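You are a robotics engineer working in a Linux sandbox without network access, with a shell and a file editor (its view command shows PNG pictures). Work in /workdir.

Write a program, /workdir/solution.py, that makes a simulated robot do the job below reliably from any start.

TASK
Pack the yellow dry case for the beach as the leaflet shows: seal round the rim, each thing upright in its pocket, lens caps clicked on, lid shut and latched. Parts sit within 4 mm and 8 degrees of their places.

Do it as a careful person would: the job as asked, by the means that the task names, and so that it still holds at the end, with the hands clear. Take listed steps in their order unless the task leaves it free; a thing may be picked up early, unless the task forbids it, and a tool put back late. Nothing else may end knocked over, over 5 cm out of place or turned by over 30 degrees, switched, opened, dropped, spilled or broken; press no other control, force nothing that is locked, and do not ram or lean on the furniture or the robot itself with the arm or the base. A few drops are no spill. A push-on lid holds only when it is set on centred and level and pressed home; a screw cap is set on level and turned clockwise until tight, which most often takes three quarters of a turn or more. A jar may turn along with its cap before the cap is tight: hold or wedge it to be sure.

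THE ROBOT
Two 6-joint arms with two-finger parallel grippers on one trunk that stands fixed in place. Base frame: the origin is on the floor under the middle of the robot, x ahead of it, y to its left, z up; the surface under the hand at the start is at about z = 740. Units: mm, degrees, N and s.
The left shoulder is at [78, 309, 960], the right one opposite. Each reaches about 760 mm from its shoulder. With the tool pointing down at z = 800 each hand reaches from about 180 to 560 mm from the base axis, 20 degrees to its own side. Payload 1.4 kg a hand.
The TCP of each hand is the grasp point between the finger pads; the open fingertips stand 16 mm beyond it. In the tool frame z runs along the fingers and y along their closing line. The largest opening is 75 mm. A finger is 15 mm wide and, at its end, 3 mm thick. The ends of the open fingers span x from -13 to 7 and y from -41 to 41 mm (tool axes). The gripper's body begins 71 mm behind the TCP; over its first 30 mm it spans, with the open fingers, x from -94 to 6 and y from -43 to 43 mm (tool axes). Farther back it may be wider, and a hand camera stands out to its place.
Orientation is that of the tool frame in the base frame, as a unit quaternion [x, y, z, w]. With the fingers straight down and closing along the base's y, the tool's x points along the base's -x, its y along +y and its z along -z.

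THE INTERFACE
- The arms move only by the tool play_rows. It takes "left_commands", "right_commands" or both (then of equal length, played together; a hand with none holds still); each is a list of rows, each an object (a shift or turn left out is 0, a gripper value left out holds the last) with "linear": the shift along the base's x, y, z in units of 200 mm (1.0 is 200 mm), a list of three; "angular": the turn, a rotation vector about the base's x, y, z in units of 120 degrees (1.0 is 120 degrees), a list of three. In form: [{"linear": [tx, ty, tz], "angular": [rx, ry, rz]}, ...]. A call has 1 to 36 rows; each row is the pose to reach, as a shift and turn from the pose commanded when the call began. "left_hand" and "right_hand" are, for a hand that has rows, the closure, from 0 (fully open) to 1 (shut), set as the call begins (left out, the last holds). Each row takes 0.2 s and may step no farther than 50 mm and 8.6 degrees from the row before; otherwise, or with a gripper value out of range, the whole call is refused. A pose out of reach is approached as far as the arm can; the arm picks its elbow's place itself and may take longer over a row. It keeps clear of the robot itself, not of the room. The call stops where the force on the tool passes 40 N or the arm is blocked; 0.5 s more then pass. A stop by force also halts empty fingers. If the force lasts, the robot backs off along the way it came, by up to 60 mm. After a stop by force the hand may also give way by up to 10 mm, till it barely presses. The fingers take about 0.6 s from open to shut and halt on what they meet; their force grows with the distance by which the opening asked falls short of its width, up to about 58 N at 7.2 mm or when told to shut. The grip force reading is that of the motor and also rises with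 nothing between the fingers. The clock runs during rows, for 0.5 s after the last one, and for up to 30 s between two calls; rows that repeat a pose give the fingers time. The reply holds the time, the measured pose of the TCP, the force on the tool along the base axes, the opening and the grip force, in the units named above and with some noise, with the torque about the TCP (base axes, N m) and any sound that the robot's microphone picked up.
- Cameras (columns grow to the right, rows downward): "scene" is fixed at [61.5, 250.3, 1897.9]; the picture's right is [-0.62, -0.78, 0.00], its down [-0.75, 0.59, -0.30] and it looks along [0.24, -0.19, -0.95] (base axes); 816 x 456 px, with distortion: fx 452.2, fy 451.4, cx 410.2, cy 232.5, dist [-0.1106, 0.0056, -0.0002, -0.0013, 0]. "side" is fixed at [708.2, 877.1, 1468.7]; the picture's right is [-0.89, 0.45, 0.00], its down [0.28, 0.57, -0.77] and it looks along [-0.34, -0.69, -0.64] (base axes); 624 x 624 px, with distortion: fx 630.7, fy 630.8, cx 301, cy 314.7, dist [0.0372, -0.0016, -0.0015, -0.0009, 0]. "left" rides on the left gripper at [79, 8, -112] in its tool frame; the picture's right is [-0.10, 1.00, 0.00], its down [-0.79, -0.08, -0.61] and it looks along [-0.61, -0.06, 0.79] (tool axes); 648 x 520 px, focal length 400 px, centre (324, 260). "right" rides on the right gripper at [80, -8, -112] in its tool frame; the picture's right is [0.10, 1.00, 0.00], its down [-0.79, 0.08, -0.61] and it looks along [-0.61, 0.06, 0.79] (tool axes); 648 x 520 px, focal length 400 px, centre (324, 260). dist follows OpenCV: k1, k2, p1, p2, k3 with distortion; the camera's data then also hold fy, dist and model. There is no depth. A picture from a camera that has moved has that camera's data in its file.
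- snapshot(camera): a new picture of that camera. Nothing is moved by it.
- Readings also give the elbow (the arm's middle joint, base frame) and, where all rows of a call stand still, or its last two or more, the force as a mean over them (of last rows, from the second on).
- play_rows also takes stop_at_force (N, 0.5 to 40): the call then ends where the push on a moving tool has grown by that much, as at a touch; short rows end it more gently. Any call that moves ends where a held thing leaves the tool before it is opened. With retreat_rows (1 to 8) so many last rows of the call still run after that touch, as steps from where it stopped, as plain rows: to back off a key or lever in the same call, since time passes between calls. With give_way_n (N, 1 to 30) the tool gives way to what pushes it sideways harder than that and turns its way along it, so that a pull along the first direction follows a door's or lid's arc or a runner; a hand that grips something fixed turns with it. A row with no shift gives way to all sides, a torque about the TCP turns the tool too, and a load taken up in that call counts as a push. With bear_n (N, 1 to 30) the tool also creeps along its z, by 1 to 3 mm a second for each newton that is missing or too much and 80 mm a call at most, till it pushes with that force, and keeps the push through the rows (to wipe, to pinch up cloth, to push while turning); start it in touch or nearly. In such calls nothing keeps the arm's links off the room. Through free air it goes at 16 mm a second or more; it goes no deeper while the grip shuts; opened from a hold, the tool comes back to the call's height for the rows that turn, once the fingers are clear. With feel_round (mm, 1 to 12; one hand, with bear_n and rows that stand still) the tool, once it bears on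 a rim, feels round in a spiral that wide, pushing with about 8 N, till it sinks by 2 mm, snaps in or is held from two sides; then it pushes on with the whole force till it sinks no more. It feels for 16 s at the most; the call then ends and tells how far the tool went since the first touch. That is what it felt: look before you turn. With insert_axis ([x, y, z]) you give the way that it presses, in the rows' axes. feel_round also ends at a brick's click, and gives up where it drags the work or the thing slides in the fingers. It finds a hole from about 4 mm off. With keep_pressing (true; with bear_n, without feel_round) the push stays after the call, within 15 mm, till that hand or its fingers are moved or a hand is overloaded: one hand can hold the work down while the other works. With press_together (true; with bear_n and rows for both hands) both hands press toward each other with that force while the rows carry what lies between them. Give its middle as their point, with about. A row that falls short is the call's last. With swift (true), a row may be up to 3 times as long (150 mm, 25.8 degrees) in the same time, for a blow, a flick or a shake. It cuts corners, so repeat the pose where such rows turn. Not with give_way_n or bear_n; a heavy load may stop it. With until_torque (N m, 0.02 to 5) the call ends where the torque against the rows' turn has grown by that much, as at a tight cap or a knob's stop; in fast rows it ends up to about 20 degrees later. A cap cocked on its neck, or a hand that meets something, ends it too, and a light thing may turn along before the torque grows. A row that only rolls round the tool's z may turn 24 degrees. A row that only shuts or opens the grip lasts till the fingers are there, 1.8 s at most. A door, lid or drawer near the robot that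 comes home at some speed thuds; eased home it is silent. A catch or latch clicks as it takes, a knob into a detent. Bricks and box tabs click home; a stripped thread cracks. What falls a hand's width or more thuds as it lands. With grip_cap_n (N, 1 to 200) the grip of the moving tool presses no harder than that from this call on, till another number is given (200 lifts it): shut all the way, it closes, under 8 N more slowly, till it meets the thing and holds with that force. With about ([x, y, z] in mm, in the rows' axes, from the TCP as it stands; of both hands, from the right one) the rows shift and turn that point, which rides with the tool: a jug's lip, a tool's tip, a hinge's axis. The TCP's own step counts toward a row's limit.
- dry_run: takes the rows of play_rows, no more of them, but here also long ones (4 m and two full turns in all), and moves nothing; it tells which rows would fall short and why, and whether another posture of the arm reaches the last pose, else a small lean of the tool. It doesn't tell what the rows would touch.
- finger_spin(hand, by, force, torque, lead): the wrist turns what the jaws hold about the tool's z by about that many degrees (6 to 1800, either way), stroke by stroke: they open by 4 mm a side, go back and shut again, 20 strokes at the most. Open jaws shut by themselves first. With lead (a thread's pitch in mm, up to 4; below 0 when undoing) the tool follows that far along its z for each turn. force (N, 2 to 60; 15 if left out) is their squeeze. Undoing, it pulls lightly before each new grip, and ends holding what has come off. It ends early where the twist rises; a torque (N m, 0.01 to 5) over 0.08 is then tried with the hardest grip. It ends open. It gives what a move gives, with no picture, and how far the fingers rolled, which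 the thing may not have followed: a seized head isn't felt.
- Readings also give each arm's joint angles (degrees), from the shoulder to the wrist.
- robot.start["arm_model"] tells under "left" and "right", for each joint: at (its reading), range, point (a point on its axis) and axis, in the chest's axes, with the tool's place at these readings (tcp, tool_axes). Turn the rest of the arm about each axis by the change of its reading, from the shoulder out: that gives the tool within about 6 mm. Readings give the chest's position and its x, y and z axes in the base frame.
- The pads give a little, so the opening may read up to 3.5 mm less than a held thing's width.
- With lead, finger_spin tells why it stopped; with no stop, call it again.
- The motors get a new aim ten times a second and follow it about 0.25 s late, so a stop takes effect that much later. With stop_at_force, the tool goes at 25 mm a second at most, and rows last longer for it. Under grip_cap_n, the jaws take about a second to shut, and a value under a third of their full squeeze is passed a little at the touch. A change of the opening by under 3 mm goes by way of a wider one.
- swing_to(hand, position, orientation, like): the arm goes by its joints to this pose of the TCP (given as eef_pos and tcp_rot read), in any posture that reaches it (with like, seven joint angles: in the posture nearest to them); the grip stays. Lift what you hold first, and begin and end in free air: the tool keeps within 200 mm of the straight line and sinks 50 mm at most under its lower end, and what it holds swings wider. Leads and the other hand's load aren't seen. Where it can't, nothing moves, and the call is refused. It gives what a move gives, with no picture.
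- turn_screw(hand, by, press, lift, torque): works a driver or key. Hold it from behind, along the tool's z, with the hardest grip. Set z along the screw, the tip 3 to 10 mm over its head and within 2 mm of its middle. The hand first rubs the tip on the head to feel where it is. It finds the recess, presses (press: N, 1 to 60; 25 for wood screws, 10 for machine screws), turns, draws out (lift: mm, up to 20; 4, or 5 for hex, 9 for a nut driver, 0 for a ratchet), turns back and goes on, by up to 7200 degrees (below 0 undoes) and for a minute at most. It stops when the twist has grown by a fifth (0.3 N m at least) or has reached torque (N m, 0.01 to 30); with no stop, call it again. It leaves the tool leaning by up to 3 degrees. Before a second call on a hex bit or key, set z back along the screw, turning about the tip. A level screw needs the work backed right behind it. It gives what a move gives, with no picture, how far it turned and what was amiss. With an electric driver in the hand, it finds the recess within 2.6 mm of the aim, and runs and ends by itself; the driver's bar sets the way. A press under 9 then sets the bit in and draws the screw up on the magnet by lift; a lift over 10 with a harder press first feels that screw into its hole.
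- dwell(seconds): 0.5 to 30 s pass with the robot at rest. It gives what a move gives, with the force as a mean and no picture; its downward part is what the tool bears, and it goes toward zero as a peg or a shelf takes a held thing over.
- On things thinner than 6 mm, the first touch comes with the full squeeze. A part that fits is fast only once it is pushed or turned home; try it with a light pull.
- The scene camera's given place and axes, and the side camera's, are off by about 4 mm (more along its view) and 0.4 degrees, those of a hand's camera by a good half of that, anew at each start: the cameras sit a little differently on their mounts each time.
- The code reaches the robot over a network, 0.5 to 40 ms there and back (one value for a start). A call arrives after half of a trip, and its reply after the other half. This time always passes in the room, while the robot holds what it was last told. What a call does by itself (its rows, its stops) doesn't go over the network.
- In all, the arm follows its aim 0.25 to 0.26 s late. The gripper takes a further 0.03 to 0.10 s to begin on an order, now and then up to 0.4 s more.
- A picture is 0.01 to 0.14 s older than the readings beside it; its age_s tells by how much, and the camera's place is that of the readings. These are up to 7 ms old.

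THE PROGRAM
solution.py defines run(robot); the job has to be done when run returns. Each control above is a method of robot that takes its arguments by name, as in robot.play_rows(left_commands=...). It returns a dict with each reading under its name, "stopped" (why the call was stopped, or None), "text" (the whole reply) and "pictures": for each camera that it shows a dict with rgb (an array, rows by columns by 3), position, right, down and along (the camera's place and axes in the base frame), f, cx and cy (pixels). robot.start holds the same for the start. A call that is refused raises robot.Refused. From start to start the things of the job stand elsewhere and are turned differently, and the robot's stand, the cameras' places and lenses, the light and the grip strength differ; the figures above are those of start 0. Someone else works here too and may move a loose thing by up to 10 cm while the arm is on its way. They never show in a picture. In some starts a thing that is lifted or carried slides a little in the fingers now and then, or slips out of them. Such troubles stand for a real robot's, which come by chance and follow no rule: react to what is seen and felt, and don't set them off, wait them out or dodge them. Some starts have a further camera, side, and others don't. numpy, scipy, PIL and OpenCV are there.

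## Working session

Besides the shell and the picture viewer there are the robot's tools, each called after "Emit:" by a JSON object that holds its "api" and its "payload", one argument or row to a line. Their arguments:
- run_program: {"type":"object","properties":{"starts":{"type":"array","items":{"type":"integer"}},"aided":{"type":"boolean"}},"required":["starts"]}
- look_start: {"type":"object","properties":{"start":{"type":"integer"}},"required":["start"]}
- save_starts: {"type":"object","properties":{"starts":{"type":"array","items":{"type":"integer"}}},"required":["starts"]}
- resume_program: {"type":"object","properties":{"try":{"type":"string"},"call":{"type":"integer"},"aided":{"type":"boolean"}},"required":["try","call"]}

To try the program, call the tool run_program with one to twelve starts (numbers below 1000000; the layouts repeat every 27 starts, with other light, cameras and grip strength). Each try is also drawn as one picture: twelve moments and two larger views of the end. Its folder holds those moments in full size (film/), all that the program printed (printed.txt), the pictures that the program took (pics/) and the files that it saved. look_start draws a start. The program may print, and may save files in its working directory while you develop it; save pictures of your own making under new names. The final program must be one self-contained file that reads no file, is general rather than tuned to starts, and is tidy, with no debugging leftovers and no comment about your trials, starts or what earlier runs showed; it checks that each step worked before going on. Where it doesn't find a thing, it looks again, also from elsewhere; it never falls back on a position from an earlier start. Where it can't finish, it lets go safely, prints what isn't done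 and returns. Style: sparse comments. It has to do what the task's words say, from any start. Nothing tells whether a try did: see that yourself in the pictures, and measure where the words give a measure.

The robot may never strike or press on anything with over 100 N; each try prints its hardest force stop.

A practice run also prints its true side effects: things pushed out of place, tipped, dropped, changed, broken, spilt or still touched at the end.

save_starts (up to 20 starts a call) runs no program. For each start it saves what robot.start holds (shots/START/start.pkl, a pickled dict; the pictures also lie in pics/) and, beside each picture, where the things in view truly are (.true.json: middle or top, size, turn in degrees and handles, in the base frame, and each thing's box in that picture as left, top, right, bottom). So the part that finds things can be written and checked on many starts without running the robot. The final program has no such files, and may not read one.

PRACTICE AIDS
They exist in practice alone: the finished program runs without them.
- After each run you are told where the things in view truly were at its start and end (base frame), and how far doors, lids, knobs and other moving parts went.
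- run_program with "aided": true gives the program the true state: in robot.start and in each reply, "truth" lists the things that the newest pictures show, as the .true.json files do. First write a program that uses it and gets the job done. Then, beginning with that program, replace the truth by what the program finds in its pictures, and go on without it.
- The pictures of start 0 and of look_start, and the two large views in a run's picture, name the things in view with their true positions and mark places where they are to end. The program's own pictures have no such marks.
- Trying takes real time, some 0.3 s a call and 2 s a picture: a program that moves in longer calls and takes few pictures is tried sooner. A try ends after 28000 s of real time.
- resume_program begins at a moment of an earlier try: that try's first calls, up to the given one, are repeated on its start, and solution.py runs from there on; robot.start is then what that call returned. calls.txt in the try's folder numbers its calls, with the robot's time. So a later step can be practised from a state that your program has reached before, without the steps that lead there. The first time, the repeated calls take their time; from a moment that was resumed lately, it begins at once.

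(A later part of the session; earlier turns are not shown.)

```bash
cd /workdir && wc -l src/*.py dev/*.py *.py && cat src/a_geom.py src/b_shapes.py
```

```text
   137 src/a_geom.py
   117 src/b_shapes.py
   143 src/c_plan.py
   455 src/d_vision.py
   160 src/e_arm.py
   389 src/f_world.py
   165 src/g_grasp.py
   285 src/h_pack.py
   182 src/i_close.py
    34 dev/e1.py
    26 dev/e2.py
    26 dev/e3.py
     6 dev/e4.py
    12 dev/e5.py
    40 dev/kin0.py
    29 dev/mv0.py
    43 dev/rec.py
    55 dev/vis0.py
    21 armerr.py
    24 cal.py
    48 casedim.py
    41 dims.py
    15 ed.py
    43 feas.py
    86 fitcase.py
    27 fs.py
    17 hf.py
    13 lay.py
    54 lib.py
    16 lsd.py
    12 m.py
    16 mk.py
    15 mkw.py
    11 mont.py
     4 pm.py
     7 res.py
  1905 solution.py
    16 t.py
    36 t2.py
  4731 total
"""Packs the dry case in the leaflet's order, shuts the lid and latches it.

The scene camera finds the things roughly. The hand cameras fit edge models of the
case and of each thing; the case also serves as the target that calibrates the arms.
Lengths are in mm, angles in degrees, poses are 4 x 4 matrices.
"""
import itertools
from copy import copy
from functools import lru_cache

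import cv2
import numpy as np
from numpy.linalg import inv, norm
from scipy.sparse.csgraph import dijkstra
from scipy.spatial import ConvexHull
from scipy.spatial.transform import Rotation

RAD = np.pi / 180
HANDS = ("left", "right")
TABLE_Z = 740.0
HOVER = 55.0


# ---------------------------------------------------------------- geometry

def rot(axis, angle):
    """Rotation about axis 0, 1 or 2; the angle may be an array."""
    a = np.asarray(angle, float) * RAD
    i, j = (axis + 1) % 3, (axis + 2) % 3
    T = np.zeros(a.shape + (4, 4))
    T[..., axis, axis] = T[..., 3, 3] = 1
    T[..., i, i] = T[..., j, j] = np.cos(a)
    T[..., j, i], T[..., i, j] = np.sin(a), -np.sin(a)
    return T


def shift(x=0.0, y=0.0, z=0.0):
    T = np.eye(4)
    T[:3, 3] = x, y, z
    return T


def flat(x, y, yaw=0.0, z=TABLE_Z):
    return shift(x, y, z) @ rot(2, yaw)


def tool(point, yaw, tilt=0.0, roll=0.0):
    """Fingers down, the camera looking along yaw, the tips leant that way by tilt."""
    return shift(*point) @ rot(2, yaw) @ rot(0, roll) @ rot(1, 180 - tilt)


def exp6(v):
    T = shift(*v[:3])
    T[:3, :3] = cv2.Rodrigues(np.array(v[3:], float) * RAD)[0]
    return T


def log6(T):
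    return np.r_[T[:3, 3], Rotation.from_matrix(T[:3, :3]).as_rotvec() / RAD]


def gap(A, B):
    """Shift and turn from A to B, in base axes."""
    return np.r_[B[:3, 3] - A[:3, 3], log6(B @ inv(A))[3:]]


def nudged(T, v):
    N = exp6(v) @ T
    N[:3, 3] = T[:3, 3] + v[:3]
    return N


def apply(T, P):
    return np.asarray(P, float) @ T[:3, :3].T + T[:3, 3]


def yaw_of(T):
    return np.arctan2(T[1, 0], T[0, 0]) / RAD


def lean_of(T):
    return np.arccos(np.clip(T[2, 2], -1, 1)) / RAD


def wrap(angle, period=360):
    return (angle + period / 2) % period - period / 2


# ---------------------------------------------------------------- kinematics

SIGN = {"left": -1, "right": 1}
UPPER_ARM, FOREARM, WRIST_LINK, SHOULDER_OUT, ELBOW_KINK = 264.0, 252.24, 73.8, 20.0, 13.76
WRIST = np.array([-44.0, 0.0, -166.5])
JOINT_LOW = np.array([-100, -60, 14, -88, -88, -118.0])
JOINT_HIGH = np.array([100, 115, 172, 88, 88, 118.0])


def shoulder(hand):
    return np.array([60.0, -300.0 * SIGN[hand], 960.0])


def links(hand, q):
    """Frames at the shoulder, elbow, forearm's end, wrist and TCP."""
    q = np.asarray(q, float)
    top = shift(*shoulder(hand)) @ rot(2, q[..., 0]) @ shift(SHOULDER_OUT) @ rot(1, q[..., 1])
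    elbow = top @ shift(z=UPPER_ARM) @ rot(1, q[..., 2] - ELBOW_KINK)
    fore = elbow @ shift(z=FOREARM) @ rot(1, q[..., 3] + ELBOW_KINK)
    wrist = fore @ shift(z=WRIST_LINK)
    return top, elbow, fore, wrist, wrist @ rot(0, -q[..., 4]) @ rot(2, q[..., 5]) @ shift(*-WRIST)


def fk(hand, q):
    return links(hand, q)[-1]


def ik(hand, T):
    """Joint angles for poses of the TCP; out of reach, the elbow comes out below its range."""
    x, z = T[..., :3, 0], T[..., :3, 2]
    w = T[..., :3, 3] + T[..., :3, :3] @ WRIST - shoulder(hand)
    az = np.arctan2(w[..., 1], w[..., 0])
    c, s = np.cos(az), np.sin(az)
    pitch = np.arctan2(z[..., 0] * c + z[..., 1] * s, z[..., 2]) % (2 * np.pi)
    side = np.arcsin(np.clip(z[..., 1] * c - z[..., 0] * s, -1, 1))
    r = np.hypot(w[..., 0], w[..., 1]) - SHOULDER_OUT - WRIST_LINK * np.sin(pitch)
    h = w[..., 2] - WRIST_LINK * np.cos(pitch)
    bend = (r * r + h * h - UPPER_ARM ** 2 - FOREARM ** 2) / (2 * UPPER_ARM * FOREARM)
    e = np.arccos(np.clip(bend, -1, 1)) - np.maximum(bend - 1, 0)
    lean = np.arctan2(r, h) - np.arctan2(FOREARM * np.sin(e), UPPER_ARM + FOREARM * np.cos(e))
    e = e + ELBOW_KINK * RAD
    x0 = np.stack([np.cos(pitch) * c, np.cos(pitch) * s, -np.sin(pitch)], -1)
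    spin = np.arctan2((np.cross(x0, x) * z).sum(-1), (x0 * x).sum(-1))
    return np.stack([az, lean, e, pitch - lean - e, side, spin], -1) / RAD


def slack(q):
    """Distance of the nearest joint from the end of its range; a nearly straight elbow counts less."""
    return np.minimum((q - JOINT_LOW) * [1, 1, 0.4, 1, 1, 1], JOINT_HIGH - q).min(-1)


# ---------------------------------------------------------------- the things

# Colours are red, green and blue as fractions of the table's grey.
GREY, FOAM, BLACK = (1, 1, 1), (0.62, 0.63, 0.65), (0.17, 0.16, 0.15)
YELLOW, TEAL, BLUE = (1.38, 0.9, 0.14), (0.19, 0.58, 0.6), (0.44, 0.78, 1.1)
WHITE, WOOD, PAPER = (1.6, 1.57, 1.5), (1.0, 0.75, 0.5), (1.38, 1.36, 1.22)
SILVER, CHARCOAL = (0.7, 0.64, 0.6), (0.24, 0.22, 0.2)
POCKET_DARK, POCKET_FLOOR = (0.25, 0.27, 0.3), (0.45, 0.65, 0.78)


def block(a, b, z0, z1, r=0.0, at=(0, 0)):
    """Corner points of a box with half sides a and b, its edges rounded by r."""
    fan = np.array([d for d in itertools.product((0, 1), repeat=3) if any(d)]
                   + list(itertools.permutations((0, 0.414, 1)))) if r else np.ones((1, 3))
    corner = np.array([a, b, (z1 - z0) / 2]) - r + r * fan / norm(fan, axis=1)[:, None]
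    return np.vstack([corner * s for s in itertools.product((-1, 1), repeat=3)]) + [*at, (z0 + z1) / 2]


def rings(*profile, at=(0, 0)):
    a = np.arange(60) * 6 * RAD
    return np.vstack([np.c_[at[0] + r * np.cos(a), at[1] + r * np.sin(a), z + 0 * a] for r, z in profile])


UP, FRONT = (0, 0, 1), (0, -1, 0)


class Shape:
    """Convex parts (points, colour, the side they are seen from) in painting order."""

    def __init__(self, size, parts, turn=180, is_pale=False):
        self.size = np.array(size, float)
        self.parts = [(p[0], np.array(p[1], float), p[2] if len(p) > 2 else None) for p in parts]
        self.turn, self.is_pale = turn, is_pale
        self.is_round = turn == 0
        self.height = self.size[2]


def cap_shape(r, colour):
    return Shape((2 * r, 2 * r, 13), [
        (rings((r - 0.2, 0), (r - 0.2, 11.4), (r - 1.6, 13)), BLACK),
        (rings((r - 4.9, 13)), colour, UP), (rings((r - 7.3, 13)), BLACK, UP)], 0)


SEAL_BARS = ([(3, 88.5, (x, 0)) for x in (-132.9, 132.9)] + [(131.5, 3, (0, y)) for y in (-89.8, 89.8)]
             + [(11.5, 8.5, (x, 0)) for x in (-145, 145)])

SHAPES = {
    "seal": Shape((314, 186, 12), [(block(a, b, 0.2, 11.8, 1, at), TEAL) for a, b, at in SEAL_BARS]),
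    "wide lens": Shape((55, 55, 54), [
        (rings((27.2, 0), (27.7, 1), (27.7, 7.2)), CHARCOAL), (rings((27.7, 7.2), (27.7, 26.6)), SILVER),
        (rings((27.7, 26.6), (27.7, 41.2)), CHARCOAL), (rings((27.7, 41.2), (27.7, 43), (24.7, 46.5)), SILVER),
        (rings((22.6, 46.5), (22.6, 52.8)), SILVER), (rings((22.6, 52.8)), BLACK, UP)], 0),
    "macro lens": Shape((47, 47, 62), [(rings((23.1, 0), (23.6, 1), (23.6, 53.7), (21, 55)), CHARCOAL),
                                       (rings((18.9, 55), (18.9, 61.3)), CHARCOAL)], 0),
    "large cap": cap_shape(27.5, WHITE),
    "small cap": cap_shape(23.5, BLUE),
    "power bank": Shape((94, 21, 58), [(block(46.8, 10.35, 0.2, 57.6, 3.6), (1.2, 0.55, 0.27))]),
    "phone": Shape((132, 9, 66), [(block(65.8, 4.45, 0.1, 65.7, 2.7), (0.4, 0.58, 0.63)),
                                  (block(63, 0, 2.5, 63.2, at=(0, -4.6)), (0.22, 0.17, 0.12), FRONT)], 360),
    "battery": Shape((18, 36, 52), [
        (block(8.6, 17.6, 0.2, 51.8, 1), (0.42, 0.42, 0.43)),
        *[(block(0, 16.8, 40.5, 51, at=(8.5 * s, 0)), (0.38, 0.58, 0.76), (s, 0, 0)) for s in (-1, 1)],
        (block(8.6, 17.5, 50.8, 51.7), BLUE, UP)]),
    "canister": Shape((24, 24, 46), [(rings((11.5, 0), (12, 0.6), (12, 45.2), (11.5, 45.8)), (1.0, 0.95, 0.88)),
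                                     (rings((11.7, 45.6)), WHITE, UP)], 0, True),
    "card reader": Shape((13, 26, 46), [(block(6.45, 12.85, 0.1, 45.9, 3), (0.92, 0.31, 0.32))]),
    "card": Shape((24, 2.2, 32), [(block(11.8, 1, 0, 32, 0.5), (0.3, 0.38, 0.66)),
                                  (block(10, 0, 9, 30, at=(0, -1)), (0.9, 0.85, 0.8), FRONT)], 360),
    "stand": Shape((160, 90, 18), [
        (block(80, 45, 0, 18, 2), WOOD), (block(65, 4, 18, 69, at=(0, 25)), (0.28, 0.28, 0.25)),
        (block(65, 4, 69, 71, at=(0, 25)), (0.4, 0.58, 0.63))], 360),
}

LIP, LIP_OUTER, BODY = (125, 82), (129, 86), (137, 94)
LIP_Z, FOAM_Z, LEDGE_Z, FLOOR_Z = 51.2, 36.0, 35.8, 12.0
HINGE, LID_TOP, LID_OPEN, LID_UPRIGHT = (0, 101, 48), 90, 122, 88
LATCH_X, LATCH_Y, LATCH_Z, LATCH_OPEN = 68, -100.5, 22, 65
STAND_FLOOR_Z, CAP_DEPTH = 6, 7
STAND_SLOTS = [("phone", 0, 25), ("card", -40, -25), ("card", 40, -25)]

# In the leaflet's order: what goes where in the case, and the height of its foot.
PLACES = [("seal", 0, 0, LEDGE_Z), ("wide lens", -84, 39, FLOOR_Z), ("macro lens", -84, -41, FLOOR_Z),
          ("large cap", -84, 39, FLOOR_Z + 47), ("small cap", -84, -41, FLOOR_Z + 55),
          ("power bank", 16, 11, FLOOR_Z), ("phone", 38, 55, FLOOR_Z),
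          ("battery", -27, -44, FLOOR_Z), ("battery", 2, -44, FLOOR_Z), ("battery", 31, -44, FLOOR_Z),
          ("canister", 98, 11, FLOOR_Z), ("card reader", 62, -44, FLOOR_Z),
          ("card", 98, -24, 23.0), ("card", 98, -56, 23.0)]
POCKETS = [place for place in PLACES[1:] if "cap" not in place[0]]
DEPTHS = {name: CAP_DEPTH if "cap" in name else 2 if name == "seal" else FOAM_Z - z for name, _, _, z in PLACES}


def lid_frame(angle):
    return shift(*HINGE) @ rot(0, -angle) @ inv(shift(*HINGE))


def latch_frame(side, angle):
    return shift(side * LATCH_X, LATCH_Y, LATCH_Z) @ rot(0, angle)


LID = Shape((270, 184, 9), [
    (block(22, 9.5, 48, 56, at=(0, -101)), YELLOW),
    *[(block(15, 4, 48, 54, at=(side * LATCH_X, -96)), YELLOW) for side in (-1, 1)],
    *[(block(a - 0.5, b - 0.5, 48, 57, at=at), YELLOW) for a, b, at in SEAL_BARS[:4]]])
CASE = Shape((274, 188, LIP_Z), [
    *[(apply(lid_frame(LID_OPEN), points), YELLOW) for points, _, _ in LID.parts],
    *[(apply(latch_frame(side, LATCH_OPEN), block(15, 2, 0, 54, at=(0, -5))), BLACK) for side in (-1, 1)],
    (block(*BODY, 6, LEDGE_Z), YELLOW), (block(*LIP_OUTER, LEDGE_Z, LIP_Z), YELLOW),
    (block(LIP[0] - 2, LIP[1] - 2, 44, 44), (0.48, 0.5, 0.54))], 360)
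LEAFLET_LEAN = rot(0, -30)
LEAFLET_PRINT = [(-72, 285, 128, 8), (-152, 112, 20, 16), (-51, 128, 47, 29), (42, 128, 38, 31), (143, 128, 40, 31),
                 *[(x, z, a, b) for x in (-152, -51, 51, 152) for z, a, b in ((45, 40, 28), (203, 20, 16))]]
LEAFLET = Shape((424, 150, 0), [
    (apply(LEAFLET_LEAN, block(212, 0, 0, 298)), PAPER),
    *[(apply(LEAFLET_LEAN, block(a, 0, z - b, z + b, at=(x, 0))), (0.68, 0.63, 0.54))
      for x, z, a, b in LEAFLET_PRINT]], 360)
```

```bash
cd /workdir && cat src/c_plan.py src/d_vision.py
```

```text
# ---------------------------------------------------------------- clearance

# Sections of a finger: z, the x of its slanted edge, its thickness.
FINGER = np.array([(16, -5, 2.7), (-12, -30, 7.5), (-37, -53, 18), (-45, -68, 21), (-50, -92, 22), (-66, -92, 22)])


def finger_points():
    points = []
    for z in (16, 10, 3, -5, -14, -23, -32, -41, -50, -64):
        edge, thick = (np.interp(-z, -FINGER[:, 0], FINGER[:, k]) for k in (1, 2))
        for x in np.linspace(edge, 6, int((6 - edge) / (9 if z > -20 else 18)) + 2):
            points.append((x, thick, z, 0))
            if -60 < z < 0:
                points.append((x, 0, z, 0))
    return np.array(points, float)


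FINGER_BALLS = finger_points()
BODY_BALLS = np.array([(x, y, -76, 13) for x in (-82, -57, -31, -6) for y in (-36, -12, 12, 36)]
                      + [(-44, 0, z, 27) for z in (-105, -135, -165)] + [(-76, 0, -98, 18)]
                      + [(x, 0, -119, 9) for x in (0, 20, 40, 60)] + [(88, y, -121, 21) for y in (-8, 8)], float)


def arm_balls(hand, q, opening):
    """Balls (x, y, z, radius) that cover the arm, for each row of joint angles."""
    top, elbow, fore, wrist, tcp = links(hand, np.atleast_2d(q))
    finger = FINGER_BALLS + [0, opening / 2, 0, 0]
    groups = ((tcp, np.vstack([finger, finger * [1, -1, 1, 1], BODY_BALLS])),
              (wrist, np.array([(-45, 0, 0, 36), (-65, 0, 0, 38.0)])),
              (fore, np.array([(0, 0, 0, 45.0)])),
              (elbow, np.array([(0, 0, z, 45.0) for z in (0, 50, 100, 150, 200)])),
              (top, np.array([(0, 0, z, 38.0) for z in (0, 50, 100, 150, 200)])))
    return np.concatenate([moved_balls(T, B) for T, B in groups], 1)


def moved_balls(T, B):
    out = np.empty((len(T), len(B), 4))
    out[..., :3] = B[:, :3] @ T[:, :3, :3].transpose(0, 2, 1) + T[:, None, :3, 3]
    out[..., 3] = B[:, 3]
    return out


class Solid:
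    """A box, or a cylinder about its z, between two corners in the frame T."""

    def __init__(self, T, low, high, is_round=False, margin=0.0):
        low, high = np.array(low, float), np.array(high, float)
        self.T = T @ shift(*(low + high) / 2)
        self.half, self.is_round, self.margin = (high - low) / 2, is_round, margin

    def distance(self, P):
        d = abs((P - self.T[:3, 3]) @ self.T[:3, :3])
        if self.is_round:
            d[..., 0], d[..., 1] = np.hypot(d[..., 0], d[..., 1]), 0
        d -= self.half
        inside = np.minimum(np.maximum(np.maximum(d[..., 0], d[..., 1]), d[..., 2]), 0)
        d = np.maximum(d, 0)
        return np.sqrt(np.einsum("...i,...i", d, d)) + inside - self.margin


def clearance(balls, solids, enough=25.0):
    """Least distance between each set of balls and the solids, capped at enough."""
    least = np.full(len(balls), enough)
    if not len(balls):
        return least
    low = (balls[..., :3] - balls[..., 3:]).min(1) - enough
    high = (balls[..., :3] + balls[..., 3:]).max(1) + enough
    for solid in solids:
        extent = abs(solid.T[:3, :3]) @ solid.half + solid.margin
        near = ((solid.T[:3, 3] + extent > low) & (solid.T[:3, 3] - extent < high)).all(1)
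        if near.any():
            B = balls[near]
            least[near] = np.minimum(least[near], (solid.distance(B[..., :3]) - B[..., 3]).min(1))
    return least


def arm_clearance(hand, q, opening, solids, load=None, enough=25.0):
    """Clearance of the arm, and of the balls that it carries, from the solids and from itself."""
    q = np.atleast_2d(q)
    balls = arm_balls(hand, q, opening)
    camera, upper = balls[:, -14, None], balls[:, -5:]
    own = (norm(camera[..., :3] - upper[..., :3], axis=2) - camera[..., 3] - upper[..., 3]).min(1)
    if load is not None:
        balls = np.concatenate([moved_balls(fk(hand, q), load), balls], 1)
    column = Solid(shift(*shoulder(hand)), (-55, -55, -110), (55, 55, 45), True)
    return np.minimum.reduce([clearance(balls, solids, enough), clearance(balls[:, :-10], [column], enough), own])


def arm_solids(hand, q):
    top, elbow, fore, wrist, tcp = links(hand, q)
    return [Solid(top, (-40, -40, -60), (40, 40, 300), margin=8), Solid(elbow, (-50, -40, -45), (50, 40, 295), margin=8),
            Solid(wrist, (-95, -38, -75), (30, 38, 35), margin=8), Solid(tcp, (-75, -30, -190), (-15, 30, -80), margin=8),
            Solid(tcp, (-95, -62, -110), (8, 62, -45), margin=8), Solid(tcp, (-45, -52, -45), (8, 52, 16), margin=8),
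            Solid(tcp, (-20, -25, -140), (108, 25, -100), margin=8)]


def joint_steps(hand, a, b, length, turn=7.0):
    """Joint angles from a to b, so dense that the TCP moves at most so far between two."""
    T = fk(hand, np.linspace(a, b, 9))
    steps = np.array([gap(A, B) for A, B in zip(T, T[1:])])
    n = 8.4 * max(norm(steps[:, :3], axis=1).max() / length, norm(steps[:, 3:], axis=1).max() / turn)
    return np.linspace(a, b, int(max(n, abs(b - a).max() / 10)) + 2)


def route(hand, start, goal, free):
    """Corners of a clear way in joint space, from a lazily checked road map; free(q) gives clearances."""
    ends = np.array([start, goal])
    end_room, end_place = free(ends), fk(hand, ends)[:, :3, 3]

    def clear(q):
        away = norm(fk(hand, q)[:, None, :3, 3] - end_place, axis=2)
        return free(q) >= np.minimum(14, (end_room - 2 + 0.06 * away).min(1))

    if clear(joint_steps(hand, start, goal, 10, 4)).all():
        return ends
    rng = np.random.default_rng(0)
    for count, wide in ((80, 1.0), (250, 2.0)):
        nodes = start + rng.uniform(-0.25, 1.25, (count, 1)).clip(0, 1) * (goal - start)
        change = (rng.normal(size=(count, 6)) * [6, 8, 12, 10, 6, 14] - [0, 14, 0, 0, 0, 0])
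        change *= wide * rng.uniform(0.15, 1.3, (count, 1))
        change[:, 3] -= 0.7 * (change[:, 1] + change[:, 2])
        nodes = np.clip(nodes + change, JOINT_LOW + [4, 4, 12, 4, 4, 4], JOINT_HIGH - 4)
        nodes = np.vstack([ends, nodes[clear(nodes)]])
        cost = norm((nodes[:, None] - nodes) * [2, 2, 1.5, 1, 1, 0.6], axis=2) + 5
        checked = set()
        while len(checked) < 3 * count:
            before = dijkstra(cost, indices=1, return_predecessors=True)[1]
            if before[0] < 0:
                break
            way = [0]
            while way[-1] != 1:
                way.append(before[way[-1]])
            for a, b in zip(way, way[1:]):
                if (a, b) not in checked:
                    checked.add((a, b))
                    if not clear(joint_steps(hand, nodes[a], nodes[b], 10, 4)).all():
                        cost[a, b] = cost[b, a] = 0
                        break
            else:
                return nodes[way]
    return None


# ---------------------------------------------------------------- seeing

def nominal_mount(hand):
    s = SIGN[hand]
    T = shift(79.53, -7.8 * s, -111.87 - 0.44 * s)
    axes = [[0.0974 * s, -0.787, -0.6092], [0.9952, 0.077 * s, 0.0597 * s], [0, -0.6121, 0.7908]]
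    T[:3, :3] = Rotation.from_matrix(axes).as_matrix()
    return T


def camera_pose(picture):
    T = shift(*picture["position"])
    T[:3, :3] = Rotation.from_matrix(np.array([picture[k] for k in ("right", "down", "along")]).T).as_matrix()
    return T


TONES = np.array([[1 / 3, 1 / 3, 1 / 3], [1.6, -1.6, 0], [0, -1.6, 1.6]], np.float32)


def finger_planes(opening, grow):
    pieces = []
    for side in (-1, 1):
        for pair in zip(FINGER, FINGER[1:]):
            points = [(x, side * (opening / 2 + y), z) for z, edge, t in pair for x in (edge, 6) for y in (0, t)]
            pieces.append(ConvexHull(points).equations - [0, 0, 0, grow])
    return pieces + [ConvexHull(block(52, 26 + opening / 2, -75, -52, at=(-44, 0))).equations,
                     ConvexHull(block(52, 45, -120, -62, at=(-44, 0))).equations]


def solid_planes(solid, grow=2.0):
    a = np.arange(0, 360, 30 if solid.is_round else 90) * RAD
    normals = np.vstack([np.c_[np.cos(a), np.sin(a), 0 * a], [(0, 0, 1), (0, 0, -1)]])
    reach = norm(normals * solid.half, axis=1) + grow
    return np.c_[normals, -reach] @ inv(solid.T)


def hidden(points, eye, bodies):
    """Which points lie behind one of the convex bodies, each given by its planes."""
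    out = np.zeros(len(points), bool)
    for planes in bodies:
        rate = planes[:, :3] @ (points - eye).T
        t = -(planes @ np.r_[eye, 1])[:, None] / np.where(abs(rate) < 1e-9, 1e-9, rate)
        out |= np.where(rate < -1e-9, t, 0).max(0) < np.where(rate < -1e-9, 1, np.minimum(t, 1)).min(0)
    return out


class View:
    """A picture, balanced on the table's grey, with the camera's pose as best known."""

    def __init__(self, picture, T, mount=None, opening=0.0):
        self.picture, self.T, self.mount = picture, T, mount
        rgb = picture["rgb"].astype(np.float32)
        self.size = np.array(rgb.shape[1::-1])
        self.fingers = [] if mount is None else [planes @ mount for planes in finger_planes(opening, 1.5)]
        self.image = rgb / self.grey(rgb, opening)
        self.tones = self.image @ TONES.T - np.float32([1, 0, 0])
        self.slopes = {}

    def grey(self, rgb, opening):
        if self.mount is None:
            x, y = np.mgrid[330:800:12, -400:650:12].reshape(2, -1)
            seed = pixels = self.sample(rgb, self.project(np.c_[x, y, TABLE_Z + 0 * x]))
        else:
            spots = [(6, s * (opening / 2 + 4), z) for s in (-1, 1) for z in range(-45, -15)]
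            seed = self.sample(rgb, self.project(apply(self.T @ inv(self.mount), spots)))
            pixels = rgb[:260:4, ::4].reshape(-1, 3)
        grey = np.median(seed, 0) + 1
        for width in (0.12, 0.07, 0.05):
            tint = np.log((pixels + 1) / grey)
            off = abs(tint - tint.mean(1)[:, None]).max(1)
            neutral = pixels[off <= max(width, np.percentile(off, 10))]
            level = neutral.sum(1)
            grey = np.median(neutral[level >= np.percentile(level, 35)], 0) + 1
        return grey

    @staticmethod
    def sample(image, uv, method=cv2.INTER_LINEAR):
        grid = uv.astype(np.float32).reshape(len(uv), -1, 2)
        out = cv2.remap(image, grid, None, method, borderMode=cv2.BORDER_REPLICATE)
        return out.reshape(uv.shape[:-1] + image.shape[2:])

    @property
    def eye(self):
        return self.T[:3, 3]

    def project(self, points):
        p = self.picture
        P = (np.asarray(points, float) - self.eye) @ self.T[:3, :3]
        depth = np.maximum(P[..., 2], 5)
        x, y = P[..., 0] / depth, P[..., 1] / depth
        if "dist" in p:
            k1, k2, p1, p2, k3 = p["dist"]
            r = np.minimum(x * x + y * y, 2.5)
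            d = 1 + r * (k1 + r * (k2 + r * k3))
            x, y = x * d + 2 * p1 * x * y + p2 * (r + 2 * x * x), y * d + p1 * (r + 2 * y * y) + 2 * p2 * x * y
        return np.stack([x * p["f"] + p["cx"], y * p.get("fy", p["f"]) + p["cy"]], -1) - 0.5

    def sees(self, points, solids=()):
        uv = self.project(points)
        seen = ((uv > 4) & (uv < self.size - 5)).all(1)
        back = inv(self.T)
        bodies = [planes @ back for planes in self.fingers] + [solid_planes(s) for s in solids]
        seen[seen] = ~hidden(points[seen], self.eye, bodies)
        return seen

    def slope(self, blur):
        if blur not in self.slopes:
            soft = cv2.GaussianBlur(self.tones, (0, 0), blur)
            self.slopes[blur] = [cv2.Sobel(soft, -1, *order, scale=0.31 * blur) for order in ((1, 0), (0, 1))]
        return self.slopes[blur]


def facing_parts(shape, T, eye):
    local_eye = apply(inv(T), eye)
    return [(apply(T, points), colour) for points, colour, side in shape.parts
            if side is None or (local_eye - points[0]) @ side > 0]


def search(view, shape, centre, radius, yaws, grain, rest=None, z=TABLE_Z, solids=(), ground=GREY):
    """Matches the painted shape against the picture, laid flat; gives (score, pose), best first."""
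    rest = np.eye(4) if rest is None else rest
    level = z + 0.8 * max(apply(rest, block(*shape.size[:2] / 2, 0, shape.height))[:, 2])
    eye = view.eye

    def laid(points):
        return (eye[:2] + (points - eye)[:, :2] * ((eye[2] - level) / (eye[2] - points[:, 2:])) - centre) / grain

    drawings = [[(laid(points), colour) for points, colour in facing_parts(shape, flat(*centre, yaw, z) @ rest, eye)]
                for yaw in yaws]
    every = np.vstack([points for drawing in drawings for points, _ in drawing])
    low, high = np.floor(every.min(0)).astype(int) - 5, np.ceil(every.max(0)).astype(int) + 6
    if (high - low).max() > 400:
        return []
    n = int(radius / grain) + 1
    x, y = np.meshgrid(np.arange(low[0] - n, high[0] + n), np.arange(low[1] - n, high[1] + n))
    grid = np.dstack([x * grain + centre[0], y * grain + centre[1], level + 0 * x])
    sparse = grid[::2, ::2]
    seen = view.sees(sparse.reshape(-1, 3), solids).reshape(sparse.shape[:2]).astype(np.float32)
    seen = cv2.resize(seen, x.shape[::-1], interpolation=cv2.INTER_NEAREST)
    base = TONES @ ground - [1, 0, 0]
    picture = (view.sample(view.tones, view.project(grid)) - base.astype(np.float32)) * seen[..., None]
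    picture = cv2.GaussianBlur(picture, (0, 0), 0.7)
    power, light = (picture ** 2).sum(2), picture[..., 0].copy()

    def match(a, b):
        return cv2.matchTemplate(a, b, cv2.TM_CCORR)

    scores = []
    for drawing in drawings:
        canvas = np.zeros((*(3 * (high - low))[::-1], 4), np.float32)
        for points, colour in drawing:
            hull = cv2.convexHull(np.round(((points - low) * 3 + 1) * 8).astype(np.int32))
            cv2.fillConvexPoly(canvas, hull, [*(TONES @ (colour - ground)).tolist(), 1.0], shift=3)
        canvas = cv2.resize(canvas, tuple(high - low), interpolation=cv2.INTER_AREA)
        window = cv2.dilate((canvas[..., 3] > 0).astype(np.float32), np.ones((7, 7)))
        model = cv2.GaussianBlur(canvas[..., :3].copy(), (0, 0), 1.0)
        model[..., 0] -= model[..., 0].sum() / window.sum() * 0.7
        model *= window[..., None]
        own = (model ** 2).sum(2)
        mean = match(light, window) / window.sum()
        shown = match(seen, own)
        common = match(picture, model) - 0.7 * mean * model[..., 0].sum()
        spread = match(power, window) - 0.91 * mean ** 2 * window.sum()
        scores.append(2 * common / (spread + 0.75 * shown + 0.25 * own.sum()))
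    best, which = np.max(scores, 0), np.argmax(scores, 0)
    peaks = np.argwhere((best >= cv2.dilate(best, np.ones((7, 7)))) & (best > 0.25))
    found = [(float(best[i, j]), flat(centre[0] + (j - n) * grain, centre[1] + (i - n) * grain, yaws[which[i, j]], z)
              @ rest) for i, j in peaks]
    return sorted(found, key=lambda f: -f[0])[:6]


def yaws_for(shape, grain):
    step = np.clip(4.5 * grain / shape.size[:2].max() / RAD, 3, 20)
    return np.linspace(0, shape.turn, int(shape.turn / step) + 1, endpoint=False)


def sweep(view, shape, low, high, grain, cell, yaws=None, **options):
    """Searches a rectangle of the table, cell by cell, as perspective changes the shape's look."""
    yaws = yaws_for(shape, grain) if yaws is None else yaws
    low, span = np.array(low, float), np.subtract(high, low)
    count = np.ceil(span / cell).astype(int)
    found = [f for index in np.ndindex(*count)
             for f in search(view, shape, low + (np.array(index) + 0.5) * span / count, (span / count).max() / 2 + grain,
                             yaws, grain, **options)]
    kept = []
    for score, T in sorted(found, key=lambda f: -f[0]):
        if (T[:2, 3] > low).all() and (T[:2, 3] < high).all() and all(norm(T[:2, 3] - K[:2, 3]) > 22 for _, K in kept):
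            kept.append((score, T))
    return kept


# An edge sample is a row of: point, tangent, outward direction, change of colour going outward.
# A change of zero stands for any change.

def outline(view, shape, T, ground=GREY, spacing=4.0):
    """Edge samples, in the shape's frame, along the visible borders of its painted parts."""
    hulls = []
    for points, colour in facing_parts(shape, T, view.eye):
        uv = view.project(points)
        order = cv2.convexHull(uv.astype(np.float32), returnPoints=False)[:, 0]
        step = np.roll(uv[order], -1, 0) - uv[order]
        length = norm(step, axis=1) + 1e-9
        hulls.append((points[order], uv[order], step[:, ::-1] * [1, -1] / length[:, None], length, colour))
    rows = [np.zeros((0, 12))]
    for k, (points, uv, normal, length, colour) in enumerate(hulls):
        if len(points) < 3:
            continue
        ends = np.cumsum(length)
        along = np.arange(spacing / 2, ends[-1], max(spacing, ends[-1] / 250))
        i = np.searchsorted(ends, along)
        tangent = np.roll(points, -1, 0)[i] - points[i]
        P = points[i] + tangent * (1 - (ends[i] - along) / length[i])[:, None]
        spot = view.project(P)
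        beyond, keep = np.tile(np.array(ground, float), (len(P), 1)), np.ones(len(P), bool)
        for j, (_, other, other_normal, _, other_colour) in enumerate(hulls):
            probe = spot + normal[i] * np.reshape([1.5] if j < k else [-1.5, 0.5], (-1, 1, 1))
            inside = ((probe @ other_normal.T - (other * other_normal).sum(1)) < 0).all(2).any(0)
            if j < k:
                beyond[inside] = other_colour
            elif j > k:
                keep &= ~inside
        keep &= abs(beyond - colour).max(1) > 0.01
        outward = normal[i] @ view.T[:3, :2].T
        tangent /= norm(tangent, axis=1)[:, None] + 1e-9
        rows.append(np.c_[apply(inv(T), P), tangent @ T[:3, :3], outward @ T[:3, :3], beyond - colour][keep])
    return np.vstack(rows)


def rectangle_edges(at, half, z, change, spacing=3.0, corner=1.5):
    rows = []
    for axis, side in itertools.product((0, 1), (-1, 1)):
        out, along = side * np.eye(3)[axis], np.eye(3)[1 - axis]
        span = max(half[1 - axis] - corner, 0)
        rows += [[*(np.r_[at, z] + out * half[axis] + along * t), *along, *out, *change]
                 for t in np.linspace(-span, span, int(2 * span / spacing) + 1)]
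    return np.array(rows)


def circle_edges(at, r, z, change, spacing=3.0):
    return np.array([[at[0] + r * np.cos(a), at[1] + r * np.sin(a), z, -np.sin(a), np.cos(a), 0,
                      np.cos(a), np.sin(a), 0, *change] for a in np.arange(0, 2 * np.pi, spacing / r)])


def pocket_edges(name, x, y, z, change):
    shape = SHAPES[name]
    half = shape.size[:2] / 2 + (0.87, 0.57 if name == "card" else 0.87)
    if shape.is_round:
        return circle_edges((x, y), half[0], z, change)
    return rectangle_edges((x, y), half, z, change, *((1.2, 0.9) if name == "card" else ()))


def facing(eye, E):
    """How far outside of each edge the eye is, against its height above it."""
    return ((eye - E[:, :3]) * E[:, 6:9]).sum(1) / (eye[2] - E[:, 2])


def case_edges(eye, filled):
    """Edge samples of the open case as seen from a point in its frame."""
    def crossing(E, z):
        return E[:, :2] + (eye - E[:, :3])[:, :2] * ((z - E[:, 2:3]) / (eye[2] - E[:, 2:3]))

    def over_lip(E):
        return (abs(crossing(E, LIP_Z)) < np.subtract(LIP, 2)).all(1)

    def plain(E):
        return (E[:, 7] < 0.5) & (abs(abs(E[:, 0]) - LATCH_X) > 32)

    rows, sealed = [], PLACES[0] in filled
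    for place in POCKETS:
        if place not in filled:
            name, x, y, floor = place
            E = pocket_edges(name, x, y, FOAM_Z, np.subtract(FOAM, POCKET_DARK) * [1.1, 0.95, 0.85])
            rows.append(E[over_lip(E)])
            E = pocket_edges(name, x, y, floor + 0.5, np.subtract(POCKET_DARK, POCKET_FLOOR))[::2]
            off = (crossing(E, FOAM_Z) - (x, y)) / np.maximum(SHAPES[name].size[:2] / 2 - 2, 1e-3)
            rows.append(E[over_lip(E) & (norm(off, 2 if SHAPES[name].is_round else np.inf, axis=1) < 1)])
    E = rectangle_edges((0, 0), LIP, LIP_Z, np.subtract(YELLOW, FOAM), 5, 10)
    rows.append(E[facing(eye, E) > 0.03])
    E = rectangle_edges((0, 0), LIP, FOAM_Z, np.subtract(YELLOW, FOAM), 5, 10)
    rows.append(E[(facing(eye, E) < -0.2) & over_lip(E)])
    E = rectangle_edges((0, 0), BODY, 7.1, np.subtract(FOAM, YELLOW), 7, 16)
    rows.append(E[(facing(eye, E) > 0.1) & plain(E) & ((abs(E[:, 1]) > 45) | (not sealed))])
    if sealed:
        E = rectangle_edges((0, 0), np.subtract(LIP_OUTER, 0.3), LIP_Z, np.subtract(TEAL, YELLOW), 5, 12)
        rows.append(E[facing(eye, E) < -0.05])
    else:
        E = rectangle_edges((0, 0), BODY, LEDGE_Z - 1.2, np.subtract(GREY, YELLOW), 7, 16)
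        rows.append(E[(facing(eye, E) < -0.03) & (facing(eye, E) > -0.45) & plain(E)])
    return np.vstack(rows)


def shut_case_edges(eye):
    """The same for the shut case, whose clear lid pales what lies under it."""
    pale = np.subtract(GREY, YELLOW)
    E = rectangle_edges((0, 0), (135, 92), 57, 0.3 * pale, 5, 12)
    rows = [E[facing(eye, E) < 0]]
    for z, side in ((56, -1), (48, 1)):
        E = rectangle_edges((0, -103), (22, 7.6), z, pale, 1.2, 2.5)
        rows.append(E[(side * facing(eye, E) > 0) & (E[:, 7] < 0.5)])
    for z, side in ((48, -1), (LEDGE_Z, 1)):
        E = rectangle_edges((0, 0), (136, 93), z, side * np.subtract(YELLOW, TEAL), 5, 12)
        rows.append(E[(facing(eye, E) > 0.25) & (abs(E[:, 0]) > 95) & (abs(E[:, 1]) > 25)])
    for name, x, y, z in PLACES:
        if "cap" in name:
            rows += [circle_edges((x, y), SHAPES[name].size[0] / 2 - inset, z + 13, np.full(3, change), 8)
                     for inset, change in ((4.9, -0.3), (7.3, 0.3))]
    return np.vstack(rows)


class Sight:
    """Edge samples as one view shows them, and how they move with the pose's free terms."""

    def __init__(self, view, edges, T, pivot, basis):
        self.view = view
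        P = apply(T, edges[:, :3])
        self.uv = view.project(P)
        tangent, outward = (view.project(P + 0.1 * edges[:, k:k + 3] @ T[:3, :3].T) - self.uv for k in (3, 6))
        self.tangent = tangent / (norm(tangent, axis=1)[:, None] + 1e-12)
        self.normal = self.tangent[:, ::-1] * [1, -1]
        self.normal *= np.where((self.normal * outward).sum(1) < 0, -1, 1)[:, None]
        change = edges[:, 9:] @ TONES.T
        self.is_any = ~change.any(1)
        self.contrast = np.where(self.is_any, 0.15, norm(change, axis=1))
        self.change = (change / self.contrast[:, None]).astype(np.float32)
        self.flow = np.stack([view.project(apply(pivot @ exp6(b * 1e-3) @ inv(pivot), P)) - self.uv
                              for b in basis], -1) * 1e3
        self.rate = (self.flow * self.normal[..., None]).sum(1)

    def strength(self, slopes, pick=slice(None)):
        """The part of the slopes of colour that goes the expected way."""
        either = np.sqrt(np.einsum("...i,...i", slopes, slopes))
        return np.where(self.is_any[pick, None], either, (slopes @ self.change[pick, :, None])[..., 0])

    def support(self, trials, blur):
        """How well the picture's slopes agree with the edges, for each trial step."""
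        pick = slice(None, None, len(self.uv) // 110 + 1)
        uv = self.uv[pick, None] + (self.flow[pick] @ trials.T).transpose(0, 2, 1)
        gx, gy = (View.sample(g, uv, cv2.INTER_NEAREST) for g in self.view.slope(blur))
        nx, ny = self.normal[pick].T[..., None, None].astype(np.float32)
        across, along = self.strength(gx * nx + gy * ny, pick), self.strength(gx * ny - gy * nx, pick)
        faint = np.where(self.is_any[pick, None], 0.005, 0.02)
        return (across * abs(across) / (across ** 2 + along ** 2 + faint)).clip(-0.2).sum(0)

    def measure(self, reach):
        """Offset of the likeliest edge along each normal, and its weight."""
        k = np.arange(-reach - 1.5, reach + 1.51, 0.5)
        line = self.uv[:, None] + k[:, None] * self.normal[:, None]
        profile = sum(View.sample(self.view.tones, line + a * self.tangent[:, None], cv2.INTER_CUBIC)
                      for a in (-1.2, 0, 1.2)) / 3
        slope = self.strength(profile[:, 4:] - profile[:, :-4])
        before, at, after, k = slope[:, :-2], slope[:, 1:-1], slope[:, 2:], k[3:-3]
        peak = np.maximum(at, 0) * (at > before) * (at >= after)
        best = np.arange(len(peak)), (np.sqrt(peak) * np.exp(-0.5 * (k / reach) ** 2)).argmax(1)
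        fine = np.clip((before - after)[best] / ((before - 2 * at + after)[best] - 1e-6), -1, 1) / 4
        return k[best[1]] + fine, np.clip(peak[best] / (0.05 + 0.18 * self.contrast) - 0.15, 0, 1)


class Fit:
    """Fits a pose to edges in one or more views.

    Each source is (view, frame, edges); the model stands at frame @ T, and edges(view, frame @ T)
    gives its visible samples. T may shift and turn in the pivot's frame with the given spreads.
    """

    def __init__(self, sources, T, spread, pivot=None):
        self.sources, self.start, self.pivot = sources, T, T if pivot is None else pivot
        self.basis = np.diag(np.array(spread, float))
        self.T, self.quality, self.count, self.step, self.information = T, 0.0, 0, np.zeros(6), np.eye(6)
        sights = self.sights(self.step)
        if sum(len(s.uv) for s in sights) < 12:
            return
        results = [self.polish(step) for step in self.explore(sights)]
        _, self.quality, self.count, self.step, self.information = max(results, key=lambda r: r[0])
        self.T = self.pose(self.step)

    def pose(self, step):
        return self.pivot @ exp6(step @ self.basis) @ inv(self.pivot) @ self.start

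    @property
    def covariance(self):
        return self.basis @ inv(self.information) @ self.basis

    def sights(self, step):
        T = self.pose(step)
        pivot = T @ inv(self.start) @ self.pivot
        seen = [(view, edges(view, frame @ T), frame) for view, frame, edges in self.sources]
        return [Sight(view, E, frame @ T, frame @ pivot, self.basis) for view, E, frame in seen if len(E)]

    def explore(self, sights):
        """Random search from coarse to fine; gives up to three different promising steps."""
        rng = np.random.default_rng(0)
        rate = np.vstack([s.rate for s in sights])
        metric = rate.T @ rate / len(rate)
        reach = np.sqrt(np.trace(metric))
        trials = np.vstack([np.zeros(6), rng.normal(size=(4000 if reach > 8 else 1200, 6)) * 1.15])
        for blur in (6.0, 4.0, 2.5, 2.5, 1.5, 1.5):
            if blur > max(reach / 2.5, 1.5):
                continue
            score = sum(s.support(trials, blur) for s in sights) - 0.25 * (trials ** 2).sum(1)
            elite = []
            for step in trials[np.argsort(-score)[:150]]:
                if len(elite) < 8 and all((step - e) @ metric @ (step - e) > blur ** 2 for e in elite):
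                    elite.append(step)
            scatter = np.linalg.cholesky(inv(metric / (0.45 * blur) ** 2 + 2 * np.eye(6)))
            trials = np.vstack([elite, np.repeat(elite, 150, 0) + rng.normal(size=(150 * len(elite), 6)) @ scatter.T])
        return elite[:3]

    def polish(self, step):
        result = (-np.inf, 0.0, 0, step, np.eye(6))
        for reach in (6, 4, 3):
            sights = self.sights(step)
            if not sights:
                break
            rate = np.vstack([s.rate for s in sights])
            offset, weight = np.hstack([s.measure(reach) for s in sights])
            move = np.zeros(6)
            for scale in (0.6, 0.45, 0.3, 0.3):
                w = 0.7 * weight / (1 + ((offset - rate @ move) / (scale * reach)) ** 2) ** 2
                information = rate.T @ (rate * w[:, None]) + np.eye(6)
                move = np.linalg.solve(information, rate.T @ (w * offset) - step)
            step = step + move
            agree = weight * np.exp(-0.5 * (offset - rate @ move) ** 2)
            result = (agree.sum() - 0.3 * len(agree) - 0.4 * step @ step, agree.mean(), len(agree), step, information)
        return result


def shape_source(view, shape, solids=(), frame=None, ground=GREY):
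    """With no ground given, any change of colour counts as an edge."""
    def edges(view, T):
        E = outline(view, shape, T, ground or GREY)
        if ground is None or shape.is_pale:
            E[:, 9:] = 0
        return E[view.sees(apply(T, E[:, :3]), solids)]
    return view, np.eye(4) if frame is None else frame, edges


def case_source(view, filled=(), solids=(), is_shut=False):
    def edges(view, T):
        eye = apply(inv(T), view.eye)
        E = shut_case_edges(eye) if is_shut else case_edges(eye, filled)
        return E[view.sees(apply(T, E[:, :3]), solids)]
    return view, np.eye(4), edges


def finger_source(view, opening):
    border = np.array([(-44.7, 1.8, -28.4), (-12.7, -0.1, 7.8), (-2.7, 0.2, 17.3),
                       (5.6, 2.8, 15.4), (5.9, 7.5, -11.8), (6, 17.9, -37)]) + (0.8, opening / 2, 0)
    rows = []
    for side, (k, count) in itertools.product((-1, 1), ((0, 16), (1, 9), (3, 14), (4, 20))):
        a, b = border[k:k + 2] * (1, side, 1)
        rows += [[*(a + (b - a) * t), *(b - a) / norm(b - a), 0, side * np.sign(k - 2), 0, 0.6, 0.6, 0.6]
                 for t in np.linspace(0.1, 0.9, count)]
    return view, view.T @ inv(view.mount), lambda *_: np.array(rows)
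```

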